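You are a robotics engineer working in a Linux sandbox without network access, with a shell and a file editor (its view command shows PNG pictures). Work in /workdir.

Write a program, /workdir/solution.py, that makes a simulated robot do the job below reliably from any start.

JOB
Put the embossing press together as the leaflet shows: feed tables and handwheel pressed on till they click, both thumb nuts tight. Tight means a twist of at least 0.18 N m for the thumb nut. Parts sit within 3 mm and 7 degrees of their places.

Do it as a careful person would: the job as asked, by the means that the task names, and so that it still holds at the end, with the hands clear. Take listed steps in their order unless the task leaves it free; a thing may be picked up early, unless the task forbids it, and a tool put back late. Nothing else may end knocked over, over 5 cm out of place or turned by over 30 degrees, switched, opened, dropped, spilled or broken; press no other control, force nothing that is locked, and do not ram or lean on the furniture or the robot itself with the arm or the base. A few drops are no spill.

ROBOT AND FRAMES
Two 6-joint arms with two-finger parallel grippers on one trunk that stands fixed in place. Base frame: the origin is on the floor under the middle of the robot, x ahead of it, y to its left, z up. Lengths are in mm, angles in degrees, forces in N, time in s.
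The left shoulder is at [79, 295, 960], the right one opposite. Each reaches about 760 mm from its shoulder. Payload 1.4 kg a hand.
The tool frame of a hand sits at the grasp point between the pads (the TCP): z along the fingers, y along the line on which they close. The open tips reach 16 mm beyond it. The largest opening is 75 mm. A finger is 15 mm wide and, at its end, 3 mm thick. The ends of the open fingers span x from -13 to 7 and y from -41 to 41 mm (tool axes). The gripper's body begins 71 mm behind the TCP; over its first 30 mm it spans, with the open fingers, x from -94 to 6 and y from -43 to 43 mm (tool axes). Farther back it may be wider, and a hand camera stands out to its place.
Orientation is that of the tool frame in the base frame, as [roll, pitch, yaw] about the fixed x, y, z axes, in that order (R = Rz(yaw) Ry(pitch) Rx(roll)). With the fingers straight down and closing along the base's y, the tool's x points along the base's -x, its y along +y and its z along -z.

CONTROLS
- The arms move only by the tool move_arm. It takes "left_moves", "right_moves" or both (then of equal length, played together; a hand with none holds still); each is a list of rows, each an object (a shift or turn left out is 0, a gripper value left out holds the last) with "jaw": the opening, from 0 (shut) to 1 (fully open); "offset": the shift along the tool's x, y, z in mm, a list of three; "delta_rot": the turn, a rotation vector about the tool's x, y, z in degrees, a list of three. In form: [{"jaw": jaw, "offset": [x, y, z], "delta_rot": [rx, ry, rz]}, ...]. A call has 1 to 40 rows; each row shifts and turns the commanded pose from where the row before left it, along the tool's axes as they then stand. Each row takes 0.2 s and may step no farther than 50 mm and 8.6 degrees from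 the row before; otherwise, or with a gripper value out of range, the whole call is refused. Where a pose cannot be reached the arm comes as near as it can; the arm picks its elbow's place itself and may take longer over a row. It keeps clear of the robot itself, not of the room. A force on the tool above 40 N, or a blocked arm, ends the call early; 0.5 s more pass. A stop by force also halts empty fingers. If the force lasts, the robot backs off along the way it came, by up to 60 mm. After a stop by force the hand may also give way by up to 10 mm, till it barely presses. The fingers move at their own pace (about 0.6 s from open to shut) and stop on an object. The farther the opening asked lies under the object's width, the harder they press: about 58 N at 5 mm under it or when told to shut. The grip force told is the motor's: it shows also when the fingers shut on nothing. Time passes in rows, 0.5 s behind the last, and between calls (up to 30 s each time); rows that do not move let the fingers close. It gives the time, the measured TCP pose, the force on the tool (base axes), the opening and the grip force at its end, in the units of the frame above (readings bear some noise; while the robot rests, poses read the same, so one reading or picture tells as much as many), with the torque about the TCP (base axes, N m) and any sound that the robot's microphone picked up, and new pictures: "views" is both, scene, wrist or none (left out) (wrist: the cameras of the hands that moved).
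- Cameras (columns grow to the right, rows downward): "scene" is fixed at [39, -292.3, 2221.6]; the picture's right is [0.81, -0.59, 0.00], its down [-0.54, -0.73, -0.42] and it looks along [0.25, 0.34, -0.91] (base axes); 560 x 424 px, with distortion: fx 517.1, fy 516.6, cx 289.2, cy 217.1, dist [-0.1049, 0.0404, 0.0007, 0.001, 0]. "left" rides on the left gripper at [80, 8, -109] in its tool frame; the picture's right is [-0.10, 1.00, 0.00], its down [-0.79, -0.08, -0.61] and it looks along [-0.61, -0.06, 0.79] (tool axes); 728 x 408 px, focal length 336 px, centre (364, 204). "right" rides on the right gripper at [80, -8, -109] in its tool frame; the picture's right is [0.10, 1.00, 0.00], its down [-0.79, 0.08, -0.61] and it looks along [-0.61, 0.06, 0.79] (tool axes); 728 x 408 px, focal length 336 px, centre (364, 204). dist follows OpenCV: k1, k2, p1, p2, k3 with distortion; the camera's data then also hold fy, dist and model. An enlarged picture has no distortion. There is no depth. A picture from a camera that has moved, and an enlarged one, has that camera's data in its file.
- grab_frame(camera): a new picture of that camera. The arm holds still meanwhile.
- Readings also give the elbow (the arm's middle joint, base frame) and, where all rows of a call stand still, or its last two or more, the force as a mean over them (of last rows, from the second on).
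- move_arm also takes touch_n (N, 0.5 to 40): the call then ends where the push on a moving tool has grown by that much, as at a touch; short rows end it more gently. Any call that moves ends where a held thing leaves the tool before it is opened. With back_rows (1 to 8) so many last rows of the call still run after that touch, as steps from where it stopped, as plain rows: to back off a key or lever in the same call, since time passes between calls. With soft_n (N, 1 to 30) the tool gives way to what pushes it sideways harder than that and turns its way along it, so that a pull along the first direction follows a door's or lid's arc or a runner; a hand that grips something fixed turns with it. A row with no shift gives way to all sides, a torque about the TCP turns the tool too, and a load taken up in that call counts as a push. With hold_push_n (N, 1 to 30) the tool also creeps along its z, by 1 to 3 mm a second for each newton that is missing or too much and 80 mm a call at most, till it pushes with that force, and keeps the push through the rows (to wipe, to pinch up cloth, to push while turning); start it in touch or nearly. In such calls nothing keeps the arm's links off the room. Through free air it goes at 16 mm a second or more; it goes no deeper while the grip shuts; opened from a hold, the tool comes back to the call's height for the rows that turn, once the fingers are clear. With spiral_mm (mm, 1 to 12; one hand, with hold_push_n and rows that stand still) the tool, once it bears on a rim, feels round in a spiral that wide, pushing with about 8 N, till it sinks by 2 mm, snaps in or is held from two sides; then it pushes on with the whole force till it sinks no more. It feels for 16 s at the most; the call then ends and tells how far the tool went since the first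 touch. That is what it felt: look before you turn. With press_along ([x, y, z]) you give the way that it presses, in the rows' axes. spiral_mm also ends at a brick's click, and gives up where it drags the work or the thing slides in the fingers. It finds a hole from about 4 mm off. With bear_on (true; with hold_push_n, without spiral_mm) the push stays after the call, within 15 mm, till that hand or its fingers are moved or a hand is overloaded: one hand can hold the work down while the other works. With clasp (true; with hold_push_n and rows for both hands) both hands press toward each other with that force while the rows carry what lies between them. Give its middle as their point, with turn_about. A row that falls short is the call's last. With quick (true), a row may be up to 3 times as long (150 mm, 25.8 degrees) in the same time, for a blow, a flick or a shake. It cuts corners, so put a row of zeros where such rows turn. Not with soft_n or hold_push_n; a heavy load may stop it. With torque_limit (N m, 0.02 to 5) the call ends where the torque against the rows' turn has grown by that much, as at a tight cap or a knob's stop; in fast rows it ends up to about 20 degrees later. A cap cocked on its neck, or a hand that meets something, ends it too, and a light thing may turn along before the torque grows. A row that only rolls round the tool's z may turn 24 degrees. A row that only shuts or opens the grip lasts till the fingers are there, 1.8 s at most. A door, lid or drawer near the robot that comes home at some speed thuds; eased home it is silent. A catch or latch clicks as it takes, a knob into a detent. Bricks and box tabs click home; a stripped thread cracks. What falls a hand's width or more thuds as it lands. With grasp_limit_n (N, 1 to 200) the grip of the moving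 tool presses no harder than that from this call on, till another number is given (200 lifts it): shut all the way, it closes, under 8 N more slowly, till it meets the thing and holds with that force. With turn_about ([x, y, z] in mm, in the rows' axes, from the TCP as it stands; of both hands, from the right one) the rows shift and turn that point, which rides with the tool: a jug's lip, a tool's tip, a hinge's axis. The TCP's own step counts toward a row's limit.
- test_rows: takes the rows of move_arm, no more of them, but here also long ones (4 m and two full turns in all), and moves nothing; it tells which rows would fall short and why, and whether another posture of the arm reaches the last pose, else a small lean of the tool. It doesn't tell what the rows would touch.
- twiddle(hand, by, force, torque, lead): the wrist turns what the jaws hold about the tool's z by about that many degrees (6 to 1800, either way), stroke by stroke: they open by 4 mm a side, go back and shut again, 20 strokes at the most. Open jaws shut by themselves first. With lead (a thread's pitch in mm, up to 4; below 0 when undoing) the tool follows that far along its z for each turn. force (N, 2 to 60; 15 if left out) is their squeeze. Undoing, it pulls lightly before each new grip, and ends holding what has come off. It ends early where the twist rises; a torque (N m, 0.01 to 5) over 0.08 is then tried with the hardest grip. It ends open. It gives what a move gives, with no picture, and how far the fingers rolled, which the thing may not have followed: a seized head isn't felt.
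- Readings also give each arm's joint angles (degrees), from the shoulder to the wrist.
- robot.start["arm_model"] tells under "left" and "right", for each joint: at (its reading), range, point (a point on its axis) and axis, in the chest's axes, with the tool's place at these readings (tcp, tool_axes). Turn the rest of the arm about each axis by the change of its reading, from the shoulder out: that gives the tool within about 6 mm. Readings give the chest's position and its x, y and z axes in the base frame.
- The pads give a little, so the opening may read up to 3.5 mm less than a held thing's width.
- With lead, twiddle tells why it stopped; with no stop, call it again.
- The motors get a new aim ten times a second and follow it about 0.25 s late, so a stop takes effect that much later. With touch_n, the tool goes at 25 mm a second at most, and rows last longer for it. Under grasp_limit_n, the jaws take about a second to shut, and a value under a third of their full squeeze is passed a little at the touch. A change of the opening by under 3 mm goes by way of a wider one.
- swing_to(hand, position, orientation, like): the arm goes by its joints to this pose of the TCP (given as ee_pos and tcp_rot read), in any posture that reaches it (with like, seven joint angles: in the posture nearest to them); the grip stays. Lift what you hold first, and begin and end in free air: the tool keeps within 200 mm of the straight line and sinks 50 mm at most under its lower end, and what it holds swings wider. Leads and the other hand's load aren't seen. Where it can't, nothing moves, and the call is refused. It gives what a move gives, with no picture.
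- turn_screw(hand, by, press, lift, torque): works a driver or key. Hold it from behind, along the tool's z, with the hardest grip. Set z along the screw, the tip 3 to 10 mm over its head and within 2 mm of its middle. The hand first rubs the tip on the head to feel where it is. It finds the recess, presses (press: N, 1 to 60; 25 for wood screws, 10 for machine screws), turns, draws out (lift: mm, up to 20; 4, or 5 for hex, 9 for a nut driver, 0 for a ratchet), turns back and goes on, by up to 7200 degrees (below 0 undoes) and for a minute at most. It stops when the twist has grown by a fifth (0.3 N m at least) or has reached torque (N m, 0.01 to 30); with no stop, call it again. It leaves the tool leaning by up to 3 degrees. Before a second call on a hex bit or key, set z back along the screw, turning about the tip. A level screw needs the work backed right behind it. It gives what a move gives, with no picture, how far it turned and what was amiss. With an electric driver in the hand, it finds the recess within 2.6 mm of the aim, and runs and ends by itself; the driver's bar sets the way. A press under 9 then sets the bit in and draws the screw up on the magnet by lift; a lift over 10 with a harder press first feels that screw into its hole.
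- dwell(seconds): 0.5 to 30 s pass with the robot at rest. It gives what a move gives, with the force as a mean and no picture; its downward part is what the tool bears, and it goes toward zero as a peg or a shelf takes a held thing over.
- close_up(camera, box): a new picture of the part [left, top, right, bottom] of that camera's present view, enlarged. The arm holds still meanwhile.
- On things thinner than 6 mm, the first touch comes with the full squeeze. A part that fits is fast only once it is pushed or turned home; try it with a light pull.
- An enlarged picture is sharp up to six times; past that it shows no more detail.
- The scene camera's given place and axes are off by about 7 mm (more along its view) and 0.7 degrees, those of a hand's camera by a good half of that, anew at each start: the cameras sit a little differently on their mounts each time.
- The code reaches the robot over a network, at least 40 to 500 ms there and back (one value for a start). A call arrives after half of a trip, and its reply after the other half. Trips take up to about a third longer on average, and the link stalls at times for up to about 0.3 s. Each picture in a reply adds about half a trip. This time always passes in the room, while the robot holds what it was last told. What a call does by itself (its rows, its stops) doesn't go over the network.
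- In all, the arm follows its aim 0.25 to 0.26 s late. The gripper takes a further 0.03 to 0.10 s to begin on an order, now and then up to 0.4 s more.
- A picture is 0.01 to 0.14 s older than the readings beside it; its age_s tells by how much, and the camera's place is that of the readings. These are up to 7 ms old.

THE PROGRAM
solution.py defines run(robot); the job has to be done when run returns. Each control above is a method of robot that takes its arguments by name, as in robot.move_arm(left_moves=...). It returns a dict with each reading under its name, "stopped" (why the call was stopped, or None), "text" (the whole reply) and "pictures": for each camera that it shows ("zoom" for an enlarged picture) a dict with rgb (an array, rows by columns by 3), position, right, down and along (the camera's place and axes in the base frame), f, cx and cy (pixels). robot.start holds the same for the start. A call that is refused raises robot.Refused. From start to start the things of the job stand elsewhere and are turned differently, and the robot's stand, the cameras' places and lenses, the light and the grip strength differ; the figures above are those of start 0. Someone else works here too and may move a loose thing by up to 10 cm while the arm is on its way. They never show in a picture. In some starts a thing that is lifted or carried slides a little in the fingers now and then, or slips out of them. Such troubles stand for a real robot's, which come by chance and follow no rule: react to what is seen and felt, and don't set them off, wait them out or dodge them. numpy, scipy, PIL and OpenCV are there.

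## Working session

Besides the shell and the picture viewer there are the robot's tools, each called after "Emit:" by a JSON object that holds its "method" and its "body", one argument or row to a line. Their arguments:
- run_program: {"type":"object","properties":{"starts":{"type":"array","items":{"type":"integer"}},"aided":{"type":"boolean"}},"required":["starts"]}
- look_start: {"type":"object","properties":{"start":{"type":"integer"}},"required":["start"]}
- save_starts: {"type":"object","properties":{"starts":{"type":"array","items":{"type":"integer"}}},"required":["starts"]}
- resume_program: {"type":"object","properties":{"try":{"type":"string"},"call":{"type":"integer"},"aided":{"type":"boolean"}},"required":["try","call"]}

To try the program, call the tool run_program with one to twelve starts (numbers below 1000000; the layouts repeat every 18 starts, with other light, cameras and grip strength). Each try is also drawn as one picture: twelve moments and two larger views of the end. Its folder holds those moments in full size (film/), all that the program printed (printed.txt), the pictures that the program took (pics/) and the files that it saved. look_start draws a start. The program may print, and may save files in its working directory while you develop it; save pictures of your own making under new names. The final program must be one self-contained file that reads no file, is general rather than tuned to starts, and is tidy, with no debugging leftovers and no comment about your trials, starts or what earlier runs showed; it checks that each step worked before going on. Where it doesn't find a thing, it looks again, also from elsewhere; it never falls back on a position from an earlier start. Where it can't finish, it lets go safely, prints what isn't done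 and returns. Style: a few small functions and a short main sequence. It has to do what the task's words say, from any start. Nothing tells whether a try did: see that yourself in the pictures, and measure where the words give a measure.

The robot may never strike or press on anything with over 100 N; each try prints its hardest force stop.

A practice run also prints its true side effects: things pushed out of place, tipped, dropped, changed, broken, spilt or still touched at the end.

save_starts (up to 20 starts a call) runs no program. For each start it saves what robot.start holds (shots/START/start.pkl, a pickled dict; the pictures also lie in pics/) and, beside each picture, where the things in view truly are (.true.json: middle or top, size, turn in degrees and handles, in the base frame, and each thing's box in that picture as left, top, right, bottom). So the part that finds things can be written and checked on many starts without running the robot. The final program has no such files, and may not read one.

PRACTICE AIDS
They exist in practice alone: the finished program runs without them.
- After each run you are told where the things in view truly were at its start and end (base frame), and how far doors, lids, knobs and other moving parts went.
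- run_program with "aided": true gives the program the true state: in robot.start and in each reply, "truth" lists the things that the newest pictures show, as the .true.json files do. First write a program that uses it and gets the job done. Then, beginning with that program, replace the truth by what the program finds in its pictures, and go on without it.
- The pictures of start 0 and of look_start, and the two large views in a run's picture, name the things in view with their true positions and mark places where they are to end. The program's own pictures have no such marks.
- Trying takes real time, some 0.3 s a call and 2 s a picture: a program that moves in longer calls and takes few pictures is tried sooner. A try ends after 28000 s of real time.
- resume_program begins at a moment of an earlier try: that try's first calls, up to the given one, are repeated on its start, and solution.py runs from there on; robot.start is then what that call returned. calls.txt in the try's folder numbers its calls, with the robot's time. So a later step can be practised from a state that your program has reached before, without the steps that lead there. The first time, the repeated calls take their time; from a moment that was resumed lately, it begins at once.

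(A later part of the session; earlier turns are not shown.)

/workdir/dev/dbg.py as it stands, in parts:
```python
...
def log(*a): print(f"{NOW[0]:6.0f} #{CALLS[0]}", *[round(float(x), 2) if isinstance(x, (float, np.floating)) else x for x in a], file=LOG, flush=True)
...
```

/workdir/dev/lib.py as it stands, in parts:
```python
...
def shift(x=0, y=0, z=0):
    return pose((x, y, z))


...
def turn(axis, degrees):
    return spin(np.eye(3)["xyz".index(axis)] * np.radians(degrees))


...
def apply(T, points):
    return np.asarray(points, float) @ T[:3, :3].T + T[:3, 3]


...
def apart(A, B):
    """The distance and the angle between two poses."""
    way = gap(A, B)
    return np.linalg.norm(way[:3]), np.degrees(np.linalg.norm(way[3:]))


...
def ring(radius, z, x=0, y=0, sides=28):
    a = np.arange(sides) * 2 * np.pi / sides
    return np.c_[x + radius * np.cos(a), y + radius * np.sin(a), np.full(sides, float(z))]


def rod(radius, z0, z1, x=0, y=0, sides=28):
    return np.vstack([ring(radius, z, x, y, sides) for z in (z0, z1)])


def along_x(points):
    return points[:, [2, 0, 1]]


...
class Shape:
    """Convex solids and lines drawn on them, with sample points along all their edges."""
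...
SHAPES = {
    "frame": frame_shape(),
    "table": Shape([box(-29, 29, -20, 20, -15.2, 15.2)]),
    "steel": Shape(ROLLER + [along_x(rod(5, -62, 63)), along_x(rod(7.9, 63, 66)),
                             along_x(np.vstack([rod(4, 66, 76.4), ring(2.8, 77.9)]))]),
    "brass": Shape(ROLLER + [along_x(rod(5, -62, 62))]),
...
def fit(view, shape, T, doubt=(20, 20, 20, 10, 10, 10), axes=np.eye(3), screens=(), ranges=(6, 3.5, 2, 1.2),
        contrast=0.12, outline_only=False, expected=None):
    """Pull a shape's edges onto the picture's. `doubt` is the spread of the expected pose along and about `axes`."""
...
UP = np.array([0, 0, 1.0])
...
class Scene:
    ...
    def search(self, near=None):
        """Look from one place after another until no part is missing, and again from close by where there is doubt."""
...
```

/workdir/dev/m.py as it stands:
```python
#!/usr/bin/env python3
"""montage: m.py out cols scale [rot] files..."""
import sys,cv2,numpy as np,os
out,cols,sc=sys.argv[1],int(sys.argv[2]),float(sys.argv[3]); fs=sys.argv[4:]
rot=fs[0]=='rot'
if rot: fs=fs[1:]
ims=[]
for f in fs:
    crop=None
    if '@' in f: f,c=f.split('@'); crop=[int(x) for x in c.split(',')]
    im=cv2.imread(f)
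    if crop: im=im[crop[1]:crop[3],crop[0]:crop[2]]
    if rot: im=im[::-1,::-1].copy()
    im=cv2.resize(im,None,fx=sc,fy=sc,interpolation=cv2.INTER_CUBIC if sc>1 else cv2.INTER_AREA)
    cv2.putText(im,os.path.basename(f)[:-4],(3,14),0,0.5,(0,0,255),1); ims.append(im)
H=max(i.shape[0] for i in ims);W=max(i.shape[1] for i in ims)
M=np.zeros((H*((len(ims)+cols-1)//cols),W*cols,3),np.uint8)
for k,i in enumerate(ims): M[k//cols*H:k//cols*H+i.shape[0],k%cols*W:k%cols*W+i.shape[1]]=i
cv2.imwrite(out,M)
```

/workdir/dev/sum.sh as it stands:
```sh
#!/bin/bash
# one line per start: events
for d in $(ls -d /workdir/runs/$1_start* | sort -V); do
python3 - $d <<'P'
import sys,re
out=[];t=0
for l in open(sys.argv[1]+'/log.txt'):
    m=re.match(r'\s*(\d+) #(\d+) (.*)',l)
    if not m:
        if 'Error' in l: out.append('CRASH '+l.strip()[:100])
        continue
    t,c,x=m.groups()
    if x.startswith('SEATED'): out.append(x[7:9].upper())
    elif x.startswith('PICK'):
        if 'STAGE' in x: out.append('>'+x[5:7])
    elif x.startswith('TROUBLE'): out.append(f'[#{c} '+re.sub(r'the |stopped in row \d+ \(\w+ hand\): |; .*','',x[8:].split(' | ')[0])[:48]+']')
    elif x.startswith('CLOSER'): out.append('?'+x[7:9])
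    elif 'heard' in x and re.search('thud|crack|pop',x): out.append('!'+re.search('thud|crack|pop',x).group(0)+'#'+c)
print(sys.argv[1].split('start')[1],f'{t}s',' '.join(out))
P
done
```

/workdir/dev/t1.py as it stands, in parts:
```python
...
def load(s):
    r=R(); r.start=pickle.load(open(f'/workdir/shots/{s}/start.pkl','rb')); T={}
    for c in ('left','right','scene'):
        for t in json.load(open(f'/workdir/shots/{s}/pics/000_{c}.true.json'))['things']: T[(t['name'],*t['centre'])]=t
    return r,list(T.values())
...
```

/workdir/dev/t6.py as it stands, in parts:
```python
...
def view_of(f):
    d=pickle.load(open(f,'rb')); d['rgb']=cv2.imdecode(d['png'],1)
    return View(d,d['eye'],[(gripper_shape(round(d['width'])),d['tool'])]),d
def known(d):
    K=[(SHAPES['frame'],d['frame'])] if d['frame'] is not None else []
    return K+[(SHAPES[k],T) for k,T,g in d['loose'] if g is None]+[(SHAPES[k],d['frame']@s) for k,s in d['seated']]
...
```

```bash
cd /workdir/dev; cat > n2.py <<'P'
from t6 import *
def nut(r,h=5.85,hole=3.4): return Shape([apply(turn("z", 15), rod(r, -h, h, sides=12)), rod(6.9, -10, -h)],[(ring(hole, h, sides=12), (0, 0, 1))], spacing=1)
cases=[]
for d in sorted(glob.glob('/workdir/runs/018_start*')):
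    L=open(d+'/log.txt').read().splitlines(); rows=[]; last=None; n=0
    for l in L:
        m=re.search(r'(o\d+_l_frame)',l)
        if m: last=m.group(1)
        if 'gauge nut' in l: rows.append(last)
        m=re.search(r'(o\d+_s_nut)',l)
        if m and rows:
            e=pickle.load(open(f'{d}/{m.group(1)}.pkl','rb')); stud=min((np.array(t['centre']) for t in e['truth']['nut']),key=lambda c:np.linalg.norm(c-e['items'][0][:3,3]))
            for name in rows[-4:]:
                v,p=view_of(f'{d}/{name}.pkl'); F,n=p['items']
                c=np.array(min(p['truth']['nut'],key=lambda t:np.linalg.norm(t['centre']-n[:3,3]))['centre'])
                seat=min([F@shift(50*s,13.5*s,95.2) for s in(1,-1)],key=lambda T:apart(T,n)[0])
                cases.append((v,p,n,seat[:3,3]+np.r_[(c-stud)[:2],c[2]-861]))
            rows=[]
for r,h in ((13.85,5.85),(14,5.85),(14.1,5.85),(14.1,6),(14.2,6)):
    sh=nut(r,h); E=[]
    for v,p,n,tr in cases:
        T=n
        for _ in range(2): f=fit(v,sh,T,(3,1,3,1.5,6,2.5),p['tool'][:3,:3],(),(4,2,1.2)); T=f.T
        y=p['tool'][:3,1]; E.append(np.r_[np.array([np.cross(UP,y),y,UP])@(T[:3,3]-tr),f.score])
    print(r,h,len(E),np.mean(E,0),np.std(E,0))
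for kind,z in (('steel',30.2),('brass',59.2)):
  for r in (13.95,14.1,14.25):
    R=[along_x(rod(r, -36.1, 36.1))]+SHAPES[kind].solids[1:]; sh=Shape(R); E=[]
    for f in sorted(glob.glob(f'/workdir/runs/018_*/o*_s_{kind}.pkl')):
        v,p=view_of(f); F=p['frame']; T=p['items'][0]
        for _ in range(2): g=fit(v,sh,T,(2,2,3,2,2,2),screens=known(p)[:1]); T=g.T
        y=p['tool'][:3,1]; E.append(np.r_[np.array([np.cross(UP,y),y,UP])@(T[:3,3]-apply(F,(0,0,z))),g.score])
    print(kind,r,np.median(E,0),np.std(E,0))
P
python3 n2.py
```

```text
13.85 5.85 27 [1.02 0.41 1.63 0.78] [0.7  0.37 0.8  0.05]
14 5.85 27 [0.48 0.45 0.78 0.78] [0.71 0.37 0.83 0.04]
14.1 5.85 27 [0.12 0.48 0.22 0.78] [0.66 0.37 0.85 0.04]
14.1 6 27 [-0.19  0.51 -0.32  0.79] [0.59 0.39 0.74 0.05]
14.2 6 27 [-0.56  0.53 -0.89  0.78] [0.58 0.4  0.78 0.05]
steel 13.95 [ 1.61 -0.08  2.13  0.82] [0.61 0.3  0.46 0.03]
steel 14.1 [ 1.16 -0.15  1.67  0.82] [0.55 0.32 0.46 0.03]
steel 14.25 [ 0.55 -0.14  0.75  0.83] [0.49 0.31 0.47 0.03]
brass 13.95 [1.83 0.46 1.62 0.84] [0.45 0.22 0.88 0.05]
brass 14.1 [1.55 0.43 0.7  0.86] [0.41 0.21 0.84 0.04]
brass 14.25 [1.12 0.39 0.09 0.86] [0.5  0.22 0.81 0.03]
```

```bash
cd /workdir; dev/sum.sh 018; grep -n -B5 "#195 TROUBLE" runs/018_start6/log.txt | cut -c1-200; grep "recognise block" runs/018_start6/log.txt | grep -E "> 0\.[6-9]" | cut -c1-200; sed -n '/SEATED brass/,/SEATED bridge/p' runs/018_start5/log.txt | grep -vE "recognise|plausible|have" | cut -c1-200 | head -30
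```

```text
0 1425s ?ta ?ta ?bl ?ta ?ta ?ta ?ta ?ta ?ta ?ta ?ta ?ta ?ta ?ta TA TA >fr ST BL BL [#377 brass does not sit right] BR BR NU [#659 nut lies otherwise than it seemed] NU [#812 wheel is not where it was] ?wh WH
1 839s ?wh ?ta ?bl ?bl ?ta ?ta ?ta ?ta ?ta ?ta ?ta ?bl >fr TA TA ST BL [#366 right arm stopped: force on tool passed its limi] [#402 right arm stopped: force on tool passed its limi] [#403 right arm stopped: force on tool passed its limi] [#404 right arm stopped: force on tool passed its limi] [#406 right arm stopped: force on tool passed its limi] [#448 right arm stopped: force on tool passed its limi] [#483 right arm stopped: force on tool passed its limi] [#484 right arm stopped: force on tool passed its limi]
4 1990s ?wh ?bl ?br >fr TA TA ST BL BL BR BR [#387 nut does not go in] NU NU [#755 wheel does not go in] [#774 wheel is not where it was] ?wh [#875 wheel does not go in] [#894 wheel is not where it was] ?wh ?wh [#1017 wheel does not go in] [#1036 wheel is not where it was] ?wh >wh WH
5 2605s ?nu ?br ?wh ?wh ?wh TA TA ST BL [#280 block lies otherwise than it seemed] BL BR BR NU NU >wh [#719 wheel is not where it was] ?wh [#773 wheel is not in press] ?wh ?wh [#865 no wheel was found] ?wh ?wh ?wh [#953 no wheel was found] ?wh ?wh ?wh [#1048 no wheel was found] ?wh [#1130 no wheel was found] ?wh ?wh ?wh ?wh [#1224 no wheel was found] ?wh ?wh [#1315 no wheel was found] ?wh ?wh ?wh
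6 2474s ?wh >fr TA TA ST BL [#195 block is not where it was] BL BR BR NU NU [#551 wheel is not where it was] ?wh [#611 wheel is not in press] ?wh ?wh ?wh ?wh [#726 no wheel was found] ?wh ?wh ?wh ?wh [#833 no wheel was found] ?wh ?wh ?wh ?wh ?wh [#951 no wheel was found] ?wh ?wh ?wh ?wh [#1067 no wheel was found] ?wh ?wh ?wh ?wh [#1176 no wheel was found] ?wh ?wh ?wh [#1278 no wheel was found] ?wh ?wh ?wh ?wh [#1386 no wheel was found] ?wh ?wh ?wh ?wh
8 1356s ?wh ?wh ?br ?wh ?wh >fr TA TA ST BL >bl BL BR BR NU [#459 nut lies otherwise than it seemed] NU [#608 right hand is held up] WH
164-   275 #187 SEATED block
165-   275 #187 PICK block right cost 2.8 w21 tilt-10 skew0 from [326.8 106.7 774.4 -47.2   2. ] to [445.5  -3.2 812.2 -42.5   0.1] SEAT
166-   292 #194     land right [ 0.8  0.2  1.6  0.1 -0.2  0. ]
167-   292 #195 locate block 18 0.13 192 moved [21.2  3.4  5.9 -0.6 -6.7 -0.1] true[368.0, 63.0, 812.0] y-43.0 t0 err[-20.   47.2 -31.6] o066_l_block 0.3s
168-   292 #195 recognise block [348.  110.2 780.4] -> 0.27 259 [ 343.1  116.4  767.1 -107.7   28.8] true[396.0, 164.0, 775.0] y132.0 t0 err[-52.9 -47.6  -7.9] o067_r_block 0.7s
169:   292 #195 TROUBLE the block is not where it was | look_before_picking < pick < install < persist
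    49 #45 recognise block [261.7   9.  775. ] -> 0.73 258 [258.5   3.  769.8   9.    1.3] true[255.0, -1.0, 769.0] y-173.0 t0 err[3.5 4.  0.8] o025_r_block 0.7s
    49 #47 recognise block [322.3 118.2 775. ] -> 0.72 210 [326.6 107.  775.1 132.8   2. ] true[325.0, 103.0, 775.0] y132.0 t0 err[1.6 4.  0.1] o027_r_block 0.7s
   245 #170 recognise block [257.3  -0.5 770.5] -> 0.71 267 [257.4  -0.2 771.    9.2   2.4] true[255.0, -1.0, 769.0] y-173.0 t0 err[2.4 0.8 2. ] o061_r_block 0.8s
   311 #206 recognise block [394.2 176.9 775. ] -> 0.77 132 [399.7 168.  774.9 132.5   0.8] true[396.0, 164.0, 775.0] y132.0 t0 err[ 3.7  4.  -0.1] o071_r_block 0.8s
   311 #207 recognise block [ 180.3 -146.4  775. ] -> 0.7 106 [ 186.8 -155.8  776.8    0.1   31.2] true[368.0, 63.0, 812.0] y-43.0 t0 err[-181.2 -218.8  -35.2] o072_r_block 0.8s
   311 #208 recognise block [182.7 -78.3 775. ] -> 0.67 28 [183.1 -86.1 769.9   0.5   1.2] true[368.0, 63.0, 812.0] y-43.0 t0 err[-184.9 -149.1  -42.1] o073_r_block 0.7s
   311 #211 recognise block [ 182.7 -107.5  775. ] -> 0.6 34 [ 181.1 -121.9  779.1 -178.3   40.4] true[368.0, 63.0, 812.0] y-43.0 t0 err[-186.9 -184.9  -32.9] o076_r_block 0.7s
   322 #217 recognise block [392.7 176.3 775. ] -> 0.69 226 [399.4 169.4 773.  132.7   2. ] true[396.0, 164.0, 775.0] y132.0 t0 err[ 3.4  5.4 -2. ] o080_r_block 0.8s
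   331 #222 recognise block [398.8 165.7 773.8] -> 0.73 272 [398.7 165.7 773.9 132.4   0.8] true[396.0, 164.0, 775.0] y132.0 t0 err[ 2.7  1.7 -1.1] o082_r_block 0.7s
   561 #339 SEATED brass
   561 #339 PICK bridge right cost 1.3 w43.8 tilt-20 skew0 from [ 480.6 -134.6  778.8   93.3    2.2] to [411.6  81.4 844.7  83.    0.9] SEAT
   577 #346     land right [-0.3  0.9  0.2  0.3  0.1 -0.1]
   577 #347 locate bridge 18 0.84 209 moved [ 4.1  7.  -1.1  1.2 -0.5 -0.2] true[470.0, -145.0, 778.0] y-90.0 t0 err[14.7 17.5 -1.9] o122_l_bridge 0.3s
   580 #348     land right [-0.1  0.2  0.3 -0.  -0.2  0.3]
   581 #349    held width 43.4 grip [-0.7  0.  -0.7  0.   0.   0. ] q [ 18.4  46.7  81.8  48.8 -17.9 -73.3]
   590 #354     land right [-1.   0.3 -5.6 -0.3  0.4  0. ]
   590 #355 locate frame 18 0.83 97 moved [ 9.9  5.7 -1.4 -0.8 -4.2 -0.4] true[407.0, 69.0, 814.0] y80.0 t0 err[14.9 17.4 -2. ] o123_l_frame 0.7s
   590 #355   gauge bridge grip moved [-1.   0.2  1.7 -0.4 -0.3 -0. ] in seat axes [-6.1 -0.5 37.9  4.2 -0.9  0.6] relerr[-0.6 -2.1  4.7] w 43.4
   595 #357     land right [ 0.1  0.4 -0.9 -0.  -0.1  0.2]
   595 #358 locate frame 5 0.57 146 moved [-1.6  2.2  3.2 -0.1 -0.6  0.5] true[407.0, 69.0, 814.0] y80.0 t0 err[13.2 19.6  0.9] o124_l_frame 0.3s
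   595 #358   gauge bridge grip moved [-0.   0.  -0.  -0.1 -0.1  0. ] in seat axes [-2.4 -2.6 19.   0.8 -0.1 -0.7] relerr[-2.2 -1.5  1.8] w 43.4
   602 #361     land right [-0.6  0.2 -1.1 -0.   0.   0.2]
   602 #362 locate frame 5 0.59 131 moved [ 0.3  0.3  0.9 -0.3 -0.5 -0.1] true[407.0, 69.0, 814.0] y80.0 t0 err[13.4 19.9  1.4] o125_l_frame 0.3s
   602 #362   gauge bridge grip moved [ 0. -0. -0. -0. -0.  0.] in seat axes [-0.9 -1.4 21.7  0.6 -0.2 -0.1] relerr[-3.2 -2.4  2.9] w 43.4
   608 #365     land right [ 0.5  1.1  1.8  0.5 -0.   0.2]
   608 #366 locate frame 5 0.58 145 moved [-1.9 -0.1 -1.1 -0.2  1.4 -0.3] true[407.0, 69.0, 814.0] y80.0 t0 err[11.6 19.9  0.9] o126_l_frame 0.3s
   608 #366   gauge bridge grip moved [ 0.   0.  -0.   0.1  0.  -0. ] in seat axes [-1.6  0.9 20.7 -1.5  0.1 -0. ] relerr[-1.5 -1.6  2.4] w 43.4
   610 #367     height 20.08
   610 #367     height 20.08
   616 #371     land right [-0.4 -1.5 -0.6 -0.5 -0.1  0. ]
   616 #372 locate frame 5 0.62 119 moved [ 1.2 -0.7  0.9  0.1 -0.3 -0.2] true[407.0, 69.0, 814.0] y80.0 t0 err[12.8 19.1  1.7] o127_l_frame 0.3s
   616 #372   gauge bridge grip moved [-0.1  0.   0.  -0.1 -0.1  0. ] in seat axes [ 1.2  0.6 21.4  0.6 -0.4  0.1] relerr[-1.9 -1.4  1.9] w 43.4
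   622 #375     land right [ 0.5  0.1 -0.3  0.  -0.1 -0. ]
   622 #376 locate frame 5 0.58 130 moved [-0.  -0.5 -0.3 -0.1  0.  -0.1] true[407.0, 69.0, 814.0] y80.0 t0 err[12.8 18.7  1.3] o128_l_frame 0.3s
   622 #376   gauge bridge grip moved [ 0.  0. -0.  0.  0. -0.] in seat axes [-1.   0.6 22.2  0.  -0.   0.1] relerr[-1.9 -2.   1.8] w 43.4
   625 #377     height 18.92
   625 #377     height 18.92
   631 #381     land right [ 1.1  0.2  0.4  0.2 -0.2  0.2]
   631 #382 locate frame 5 0.59 129 moved [-0.8  0.5 -0.1 -0.2 -0.1  0.1] true[407.0, 69.0, 814.0] y80.0 t0 err[12.  19.3  1.1] o129_l_frame 0.3s
```

```bash
cd /workdir; for s in 0 4 5 6 8; do echo "== $s"; sed -n '/PICK bridge/,/SEATED bridge/p' runs/018_start$s/log.txt | grep -E "PICK|gauge|height|locate frame" | uniq | awk '/locate frame/{c=$7; n=$(NF-1); next} /gauge/{sub(/.*in seat axes/,""); print "   ",n,c,$0; next} {print}' | cut -c1-150; done; cd runs; python3 ../dev/m.py ../dev/a.png 2 1 018_start5/o123_l_frame.jpg 018_start5/o128_l_frame.jpg 018_start0/o157_l_frame.jpg 018_start6/o095_l_frame.jpg
```

```text
== 0
   587 #404 PICK bridge right cost 0.7 w43.8 tilt-10 skew0 from [501.2 -87.4 778.6 -90.    1.1] to [372.1  71.3 845.7 -74.9   1. ] SEAT
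    o156_l_frame 249  [ 4.7  1.1 31.6  0.5  0.2  0.5] relerr[ 1.4  0.8 -0.7] w 43.1
    o157_l_frame 228  [ 0.7  1.2 21.1 -0.  -0.1 -0.1] relerr[ 1.6  1.  -0.1] w 43.1
    o158_l_frame 206  [-0.7 -0.2 23.7 -0.1  0.1  0.4] relerr[ 1.4  0.2 -0.4] w 43.1
   630 #430     height 6.46
   631 #431     height 1.94
== 4
   533 #308 PICK bridge right cost 0.5 w43.8 tilt0 skew0 from [ 473.  -250.2  776.8  -89.7    1.2] to [411.2 -47.6 845.2 -75.2   0.7] SEAT
    o105_l_frame 284  [ 1.3 -0.3 32.5  0.8 -0.4 -0.6] relerr[ 1.2 -1.  -0.3] w 43.3
    o106_l_frame 301  [-0.9 -0.1 20.6  0.2 -0.1  0.2] relerr[ 1.3 -0.2 -1.1] w 43.3
   576 #330     height 9.2
   577 #331     height 2.02
== 5
   561 #339 PICK bridge right cost 1.3 w43.8 tilt-20 skew0 from [ 480.6 -134.6  778.8   93.3    2.2] to [411.6  81.4 844.7  83.    0.9] SEAT
    o123_l_frame 97  [-6.1 -0.5 37.9  4.2 -0.9  0.6] relerr[-0.6 -2.1  4.7] w 43.4
    o124_l_frame 146  [-2.4 -2.6 19.   0.8 -0.1 -0.7] relerr[-2.2 -1.5  1.8] w 43.4
    o125_l_frame 131  [-0.9 -1.4 21.7  0.6 -0.2 -0.1] relerr[-3.2 -2.4  2.9] w 43.4
    o126_l_frame 145  [-1.6  0.9 20.7 -1.5  0.1 -0. ] relerr[-1.5 -1.6  2.4] w 43.4
   610 #367     height 20.08
    o127_l_frame 119  [ 1.2  0.6 21.4  0.6 -0.4  0.1] relerr[-1.9 -1.4  1.9] w 43.4
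    o128_l_frame 130  [-1.   0.6 22.2  0.  -0.   0.1] relerr[-1.9 -2.   1.8] w 43.4
   625 #377     height 18.92
    o129_l_frame 129  [ 0.   0.  21.2  0.3 -0.1 -0.3] relerr[-1.8 -1.6  1.9] w 43.4
    o130_l_frame 125  [ 1.1 -0.  20.5  0.2 -0.   0.1] relerr[-1.7 -1.7  2.4] w 43.4
   639 #387     height 19.44
    o131_l_frame 118  [ 1.9  0.7 20.4 -0.3 -0.4 -0.5] relerr[-1.8 -2.2  2.1] w 43.4
    o132_l_frame 135  [-0.3  0.5 20.6 -0.1  0.3 -0. ] relerr[-2.  -2.2  2.3] w 43.4
   654 #397     height 18.78
    o133_l_frame 131  [ 0.3  0.4 20.2  0.2  0.   0.3] relerr[-1.6 -1.4  1.9] w 43.4
    o134_l_frame 132  [-0.6 -0.9 21.9  0.4  0.  -0.2] relerr[-2.4 -2.4  1.8] w 43.4
   668 #407     height 19.23
    o135_l_frame 140  [-1.5  0.8 21.7 -0.4 -0.1 -0.2] relerr[-2.4 -1.7  2.4] w 43.4
    o136_l_frame 138  [-1.8  0.8 21.9 -0.3  0.1 -0.1] relerr[-1.7 -1.8  2.3] w 43.4
    o137_l_frame 140  [-1.7  0.8 21.5 -0.2  0.2  0.2] relerr[-1.7 -2.   1.7] w 43.4
   687 #420     height 18.07
    o138_l_frame 119  [ 4.3  0.7 19.4 -0.8  1.2  0.1] relerr[-1.1 -1.3  1.3] w 43.4
    o139_l_frame 112  [ 3.3 -0.4 23.3 -0.7 -0.1 -0.4] relerr[-1.5 -0.7  0.8] w 43.4
   702 #430     height 17.11
    o140_l_frame 132  [ 0.1  3.  20.6 -2.2 -0.7  0.3] relerr[-0.2  0.9 -1.4] w 43.4
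    o141_l_frame 142  [-1.8  1.3 21.   0.1  0.2 -0. ] relerr[-0.2  0.2 -1.5] w 43.4
    o142_l_frame 124  [ 0.6 -0.1 23.  -0.3 -0.1 -0.1] relerr[-0.1  0.4 -1.5] w 43.4
   722 #444     height 10.59
   724 #445     height -0.68
== 6
   405 #266 PICK bridge right cost 1.3 w43.8 tilt0 skew0 from [ 475.9 -138.8  777.   -89.1    0.4] to [408.3  29.2 845.4 -42.4   0.4] SEAT
    o094_l_frame 356  [ 1.7 -4.3 27.9  0.9  1.5 -0.4] relerr[0.8 1.1 0.4] w 43.3
    o095_l_frame 368  [-0.6 -0.2 21.7  0.2  0.1  0.2] relerr[1.  1.  0.4] w 43.3
   439 #286     height 7.92
   440 #287     height 2.39
== 8
   566 #314 PICK bridge right cost 0.5 w43.8 tilt0 skew0 from [ 404.3 -281.3  772.2   18.1    1.5] to [422.7   5.5 848.1 135.4   1.2] SEAT
    o108_l_frame 276  [ 1.7 -1.9 30.3  1.6 -0.9 -0.1] relerr[ 1.1 -0.2  0.3] w 43.3
    o109_l_frame 285  [-0.3  0.8 19.8 -1.  -0.2  0.3] relerr[ 1.5 -0.2 -0.3] w 43.3
    o110_l_frame 283  [ 0.4 -0.1 24.8  0.8  1.2 -0.1] relerr[ 1.8 -0.5 -0. ] w 43.3
   614 #338     height 5.86
   615 #339     height 2.34
```

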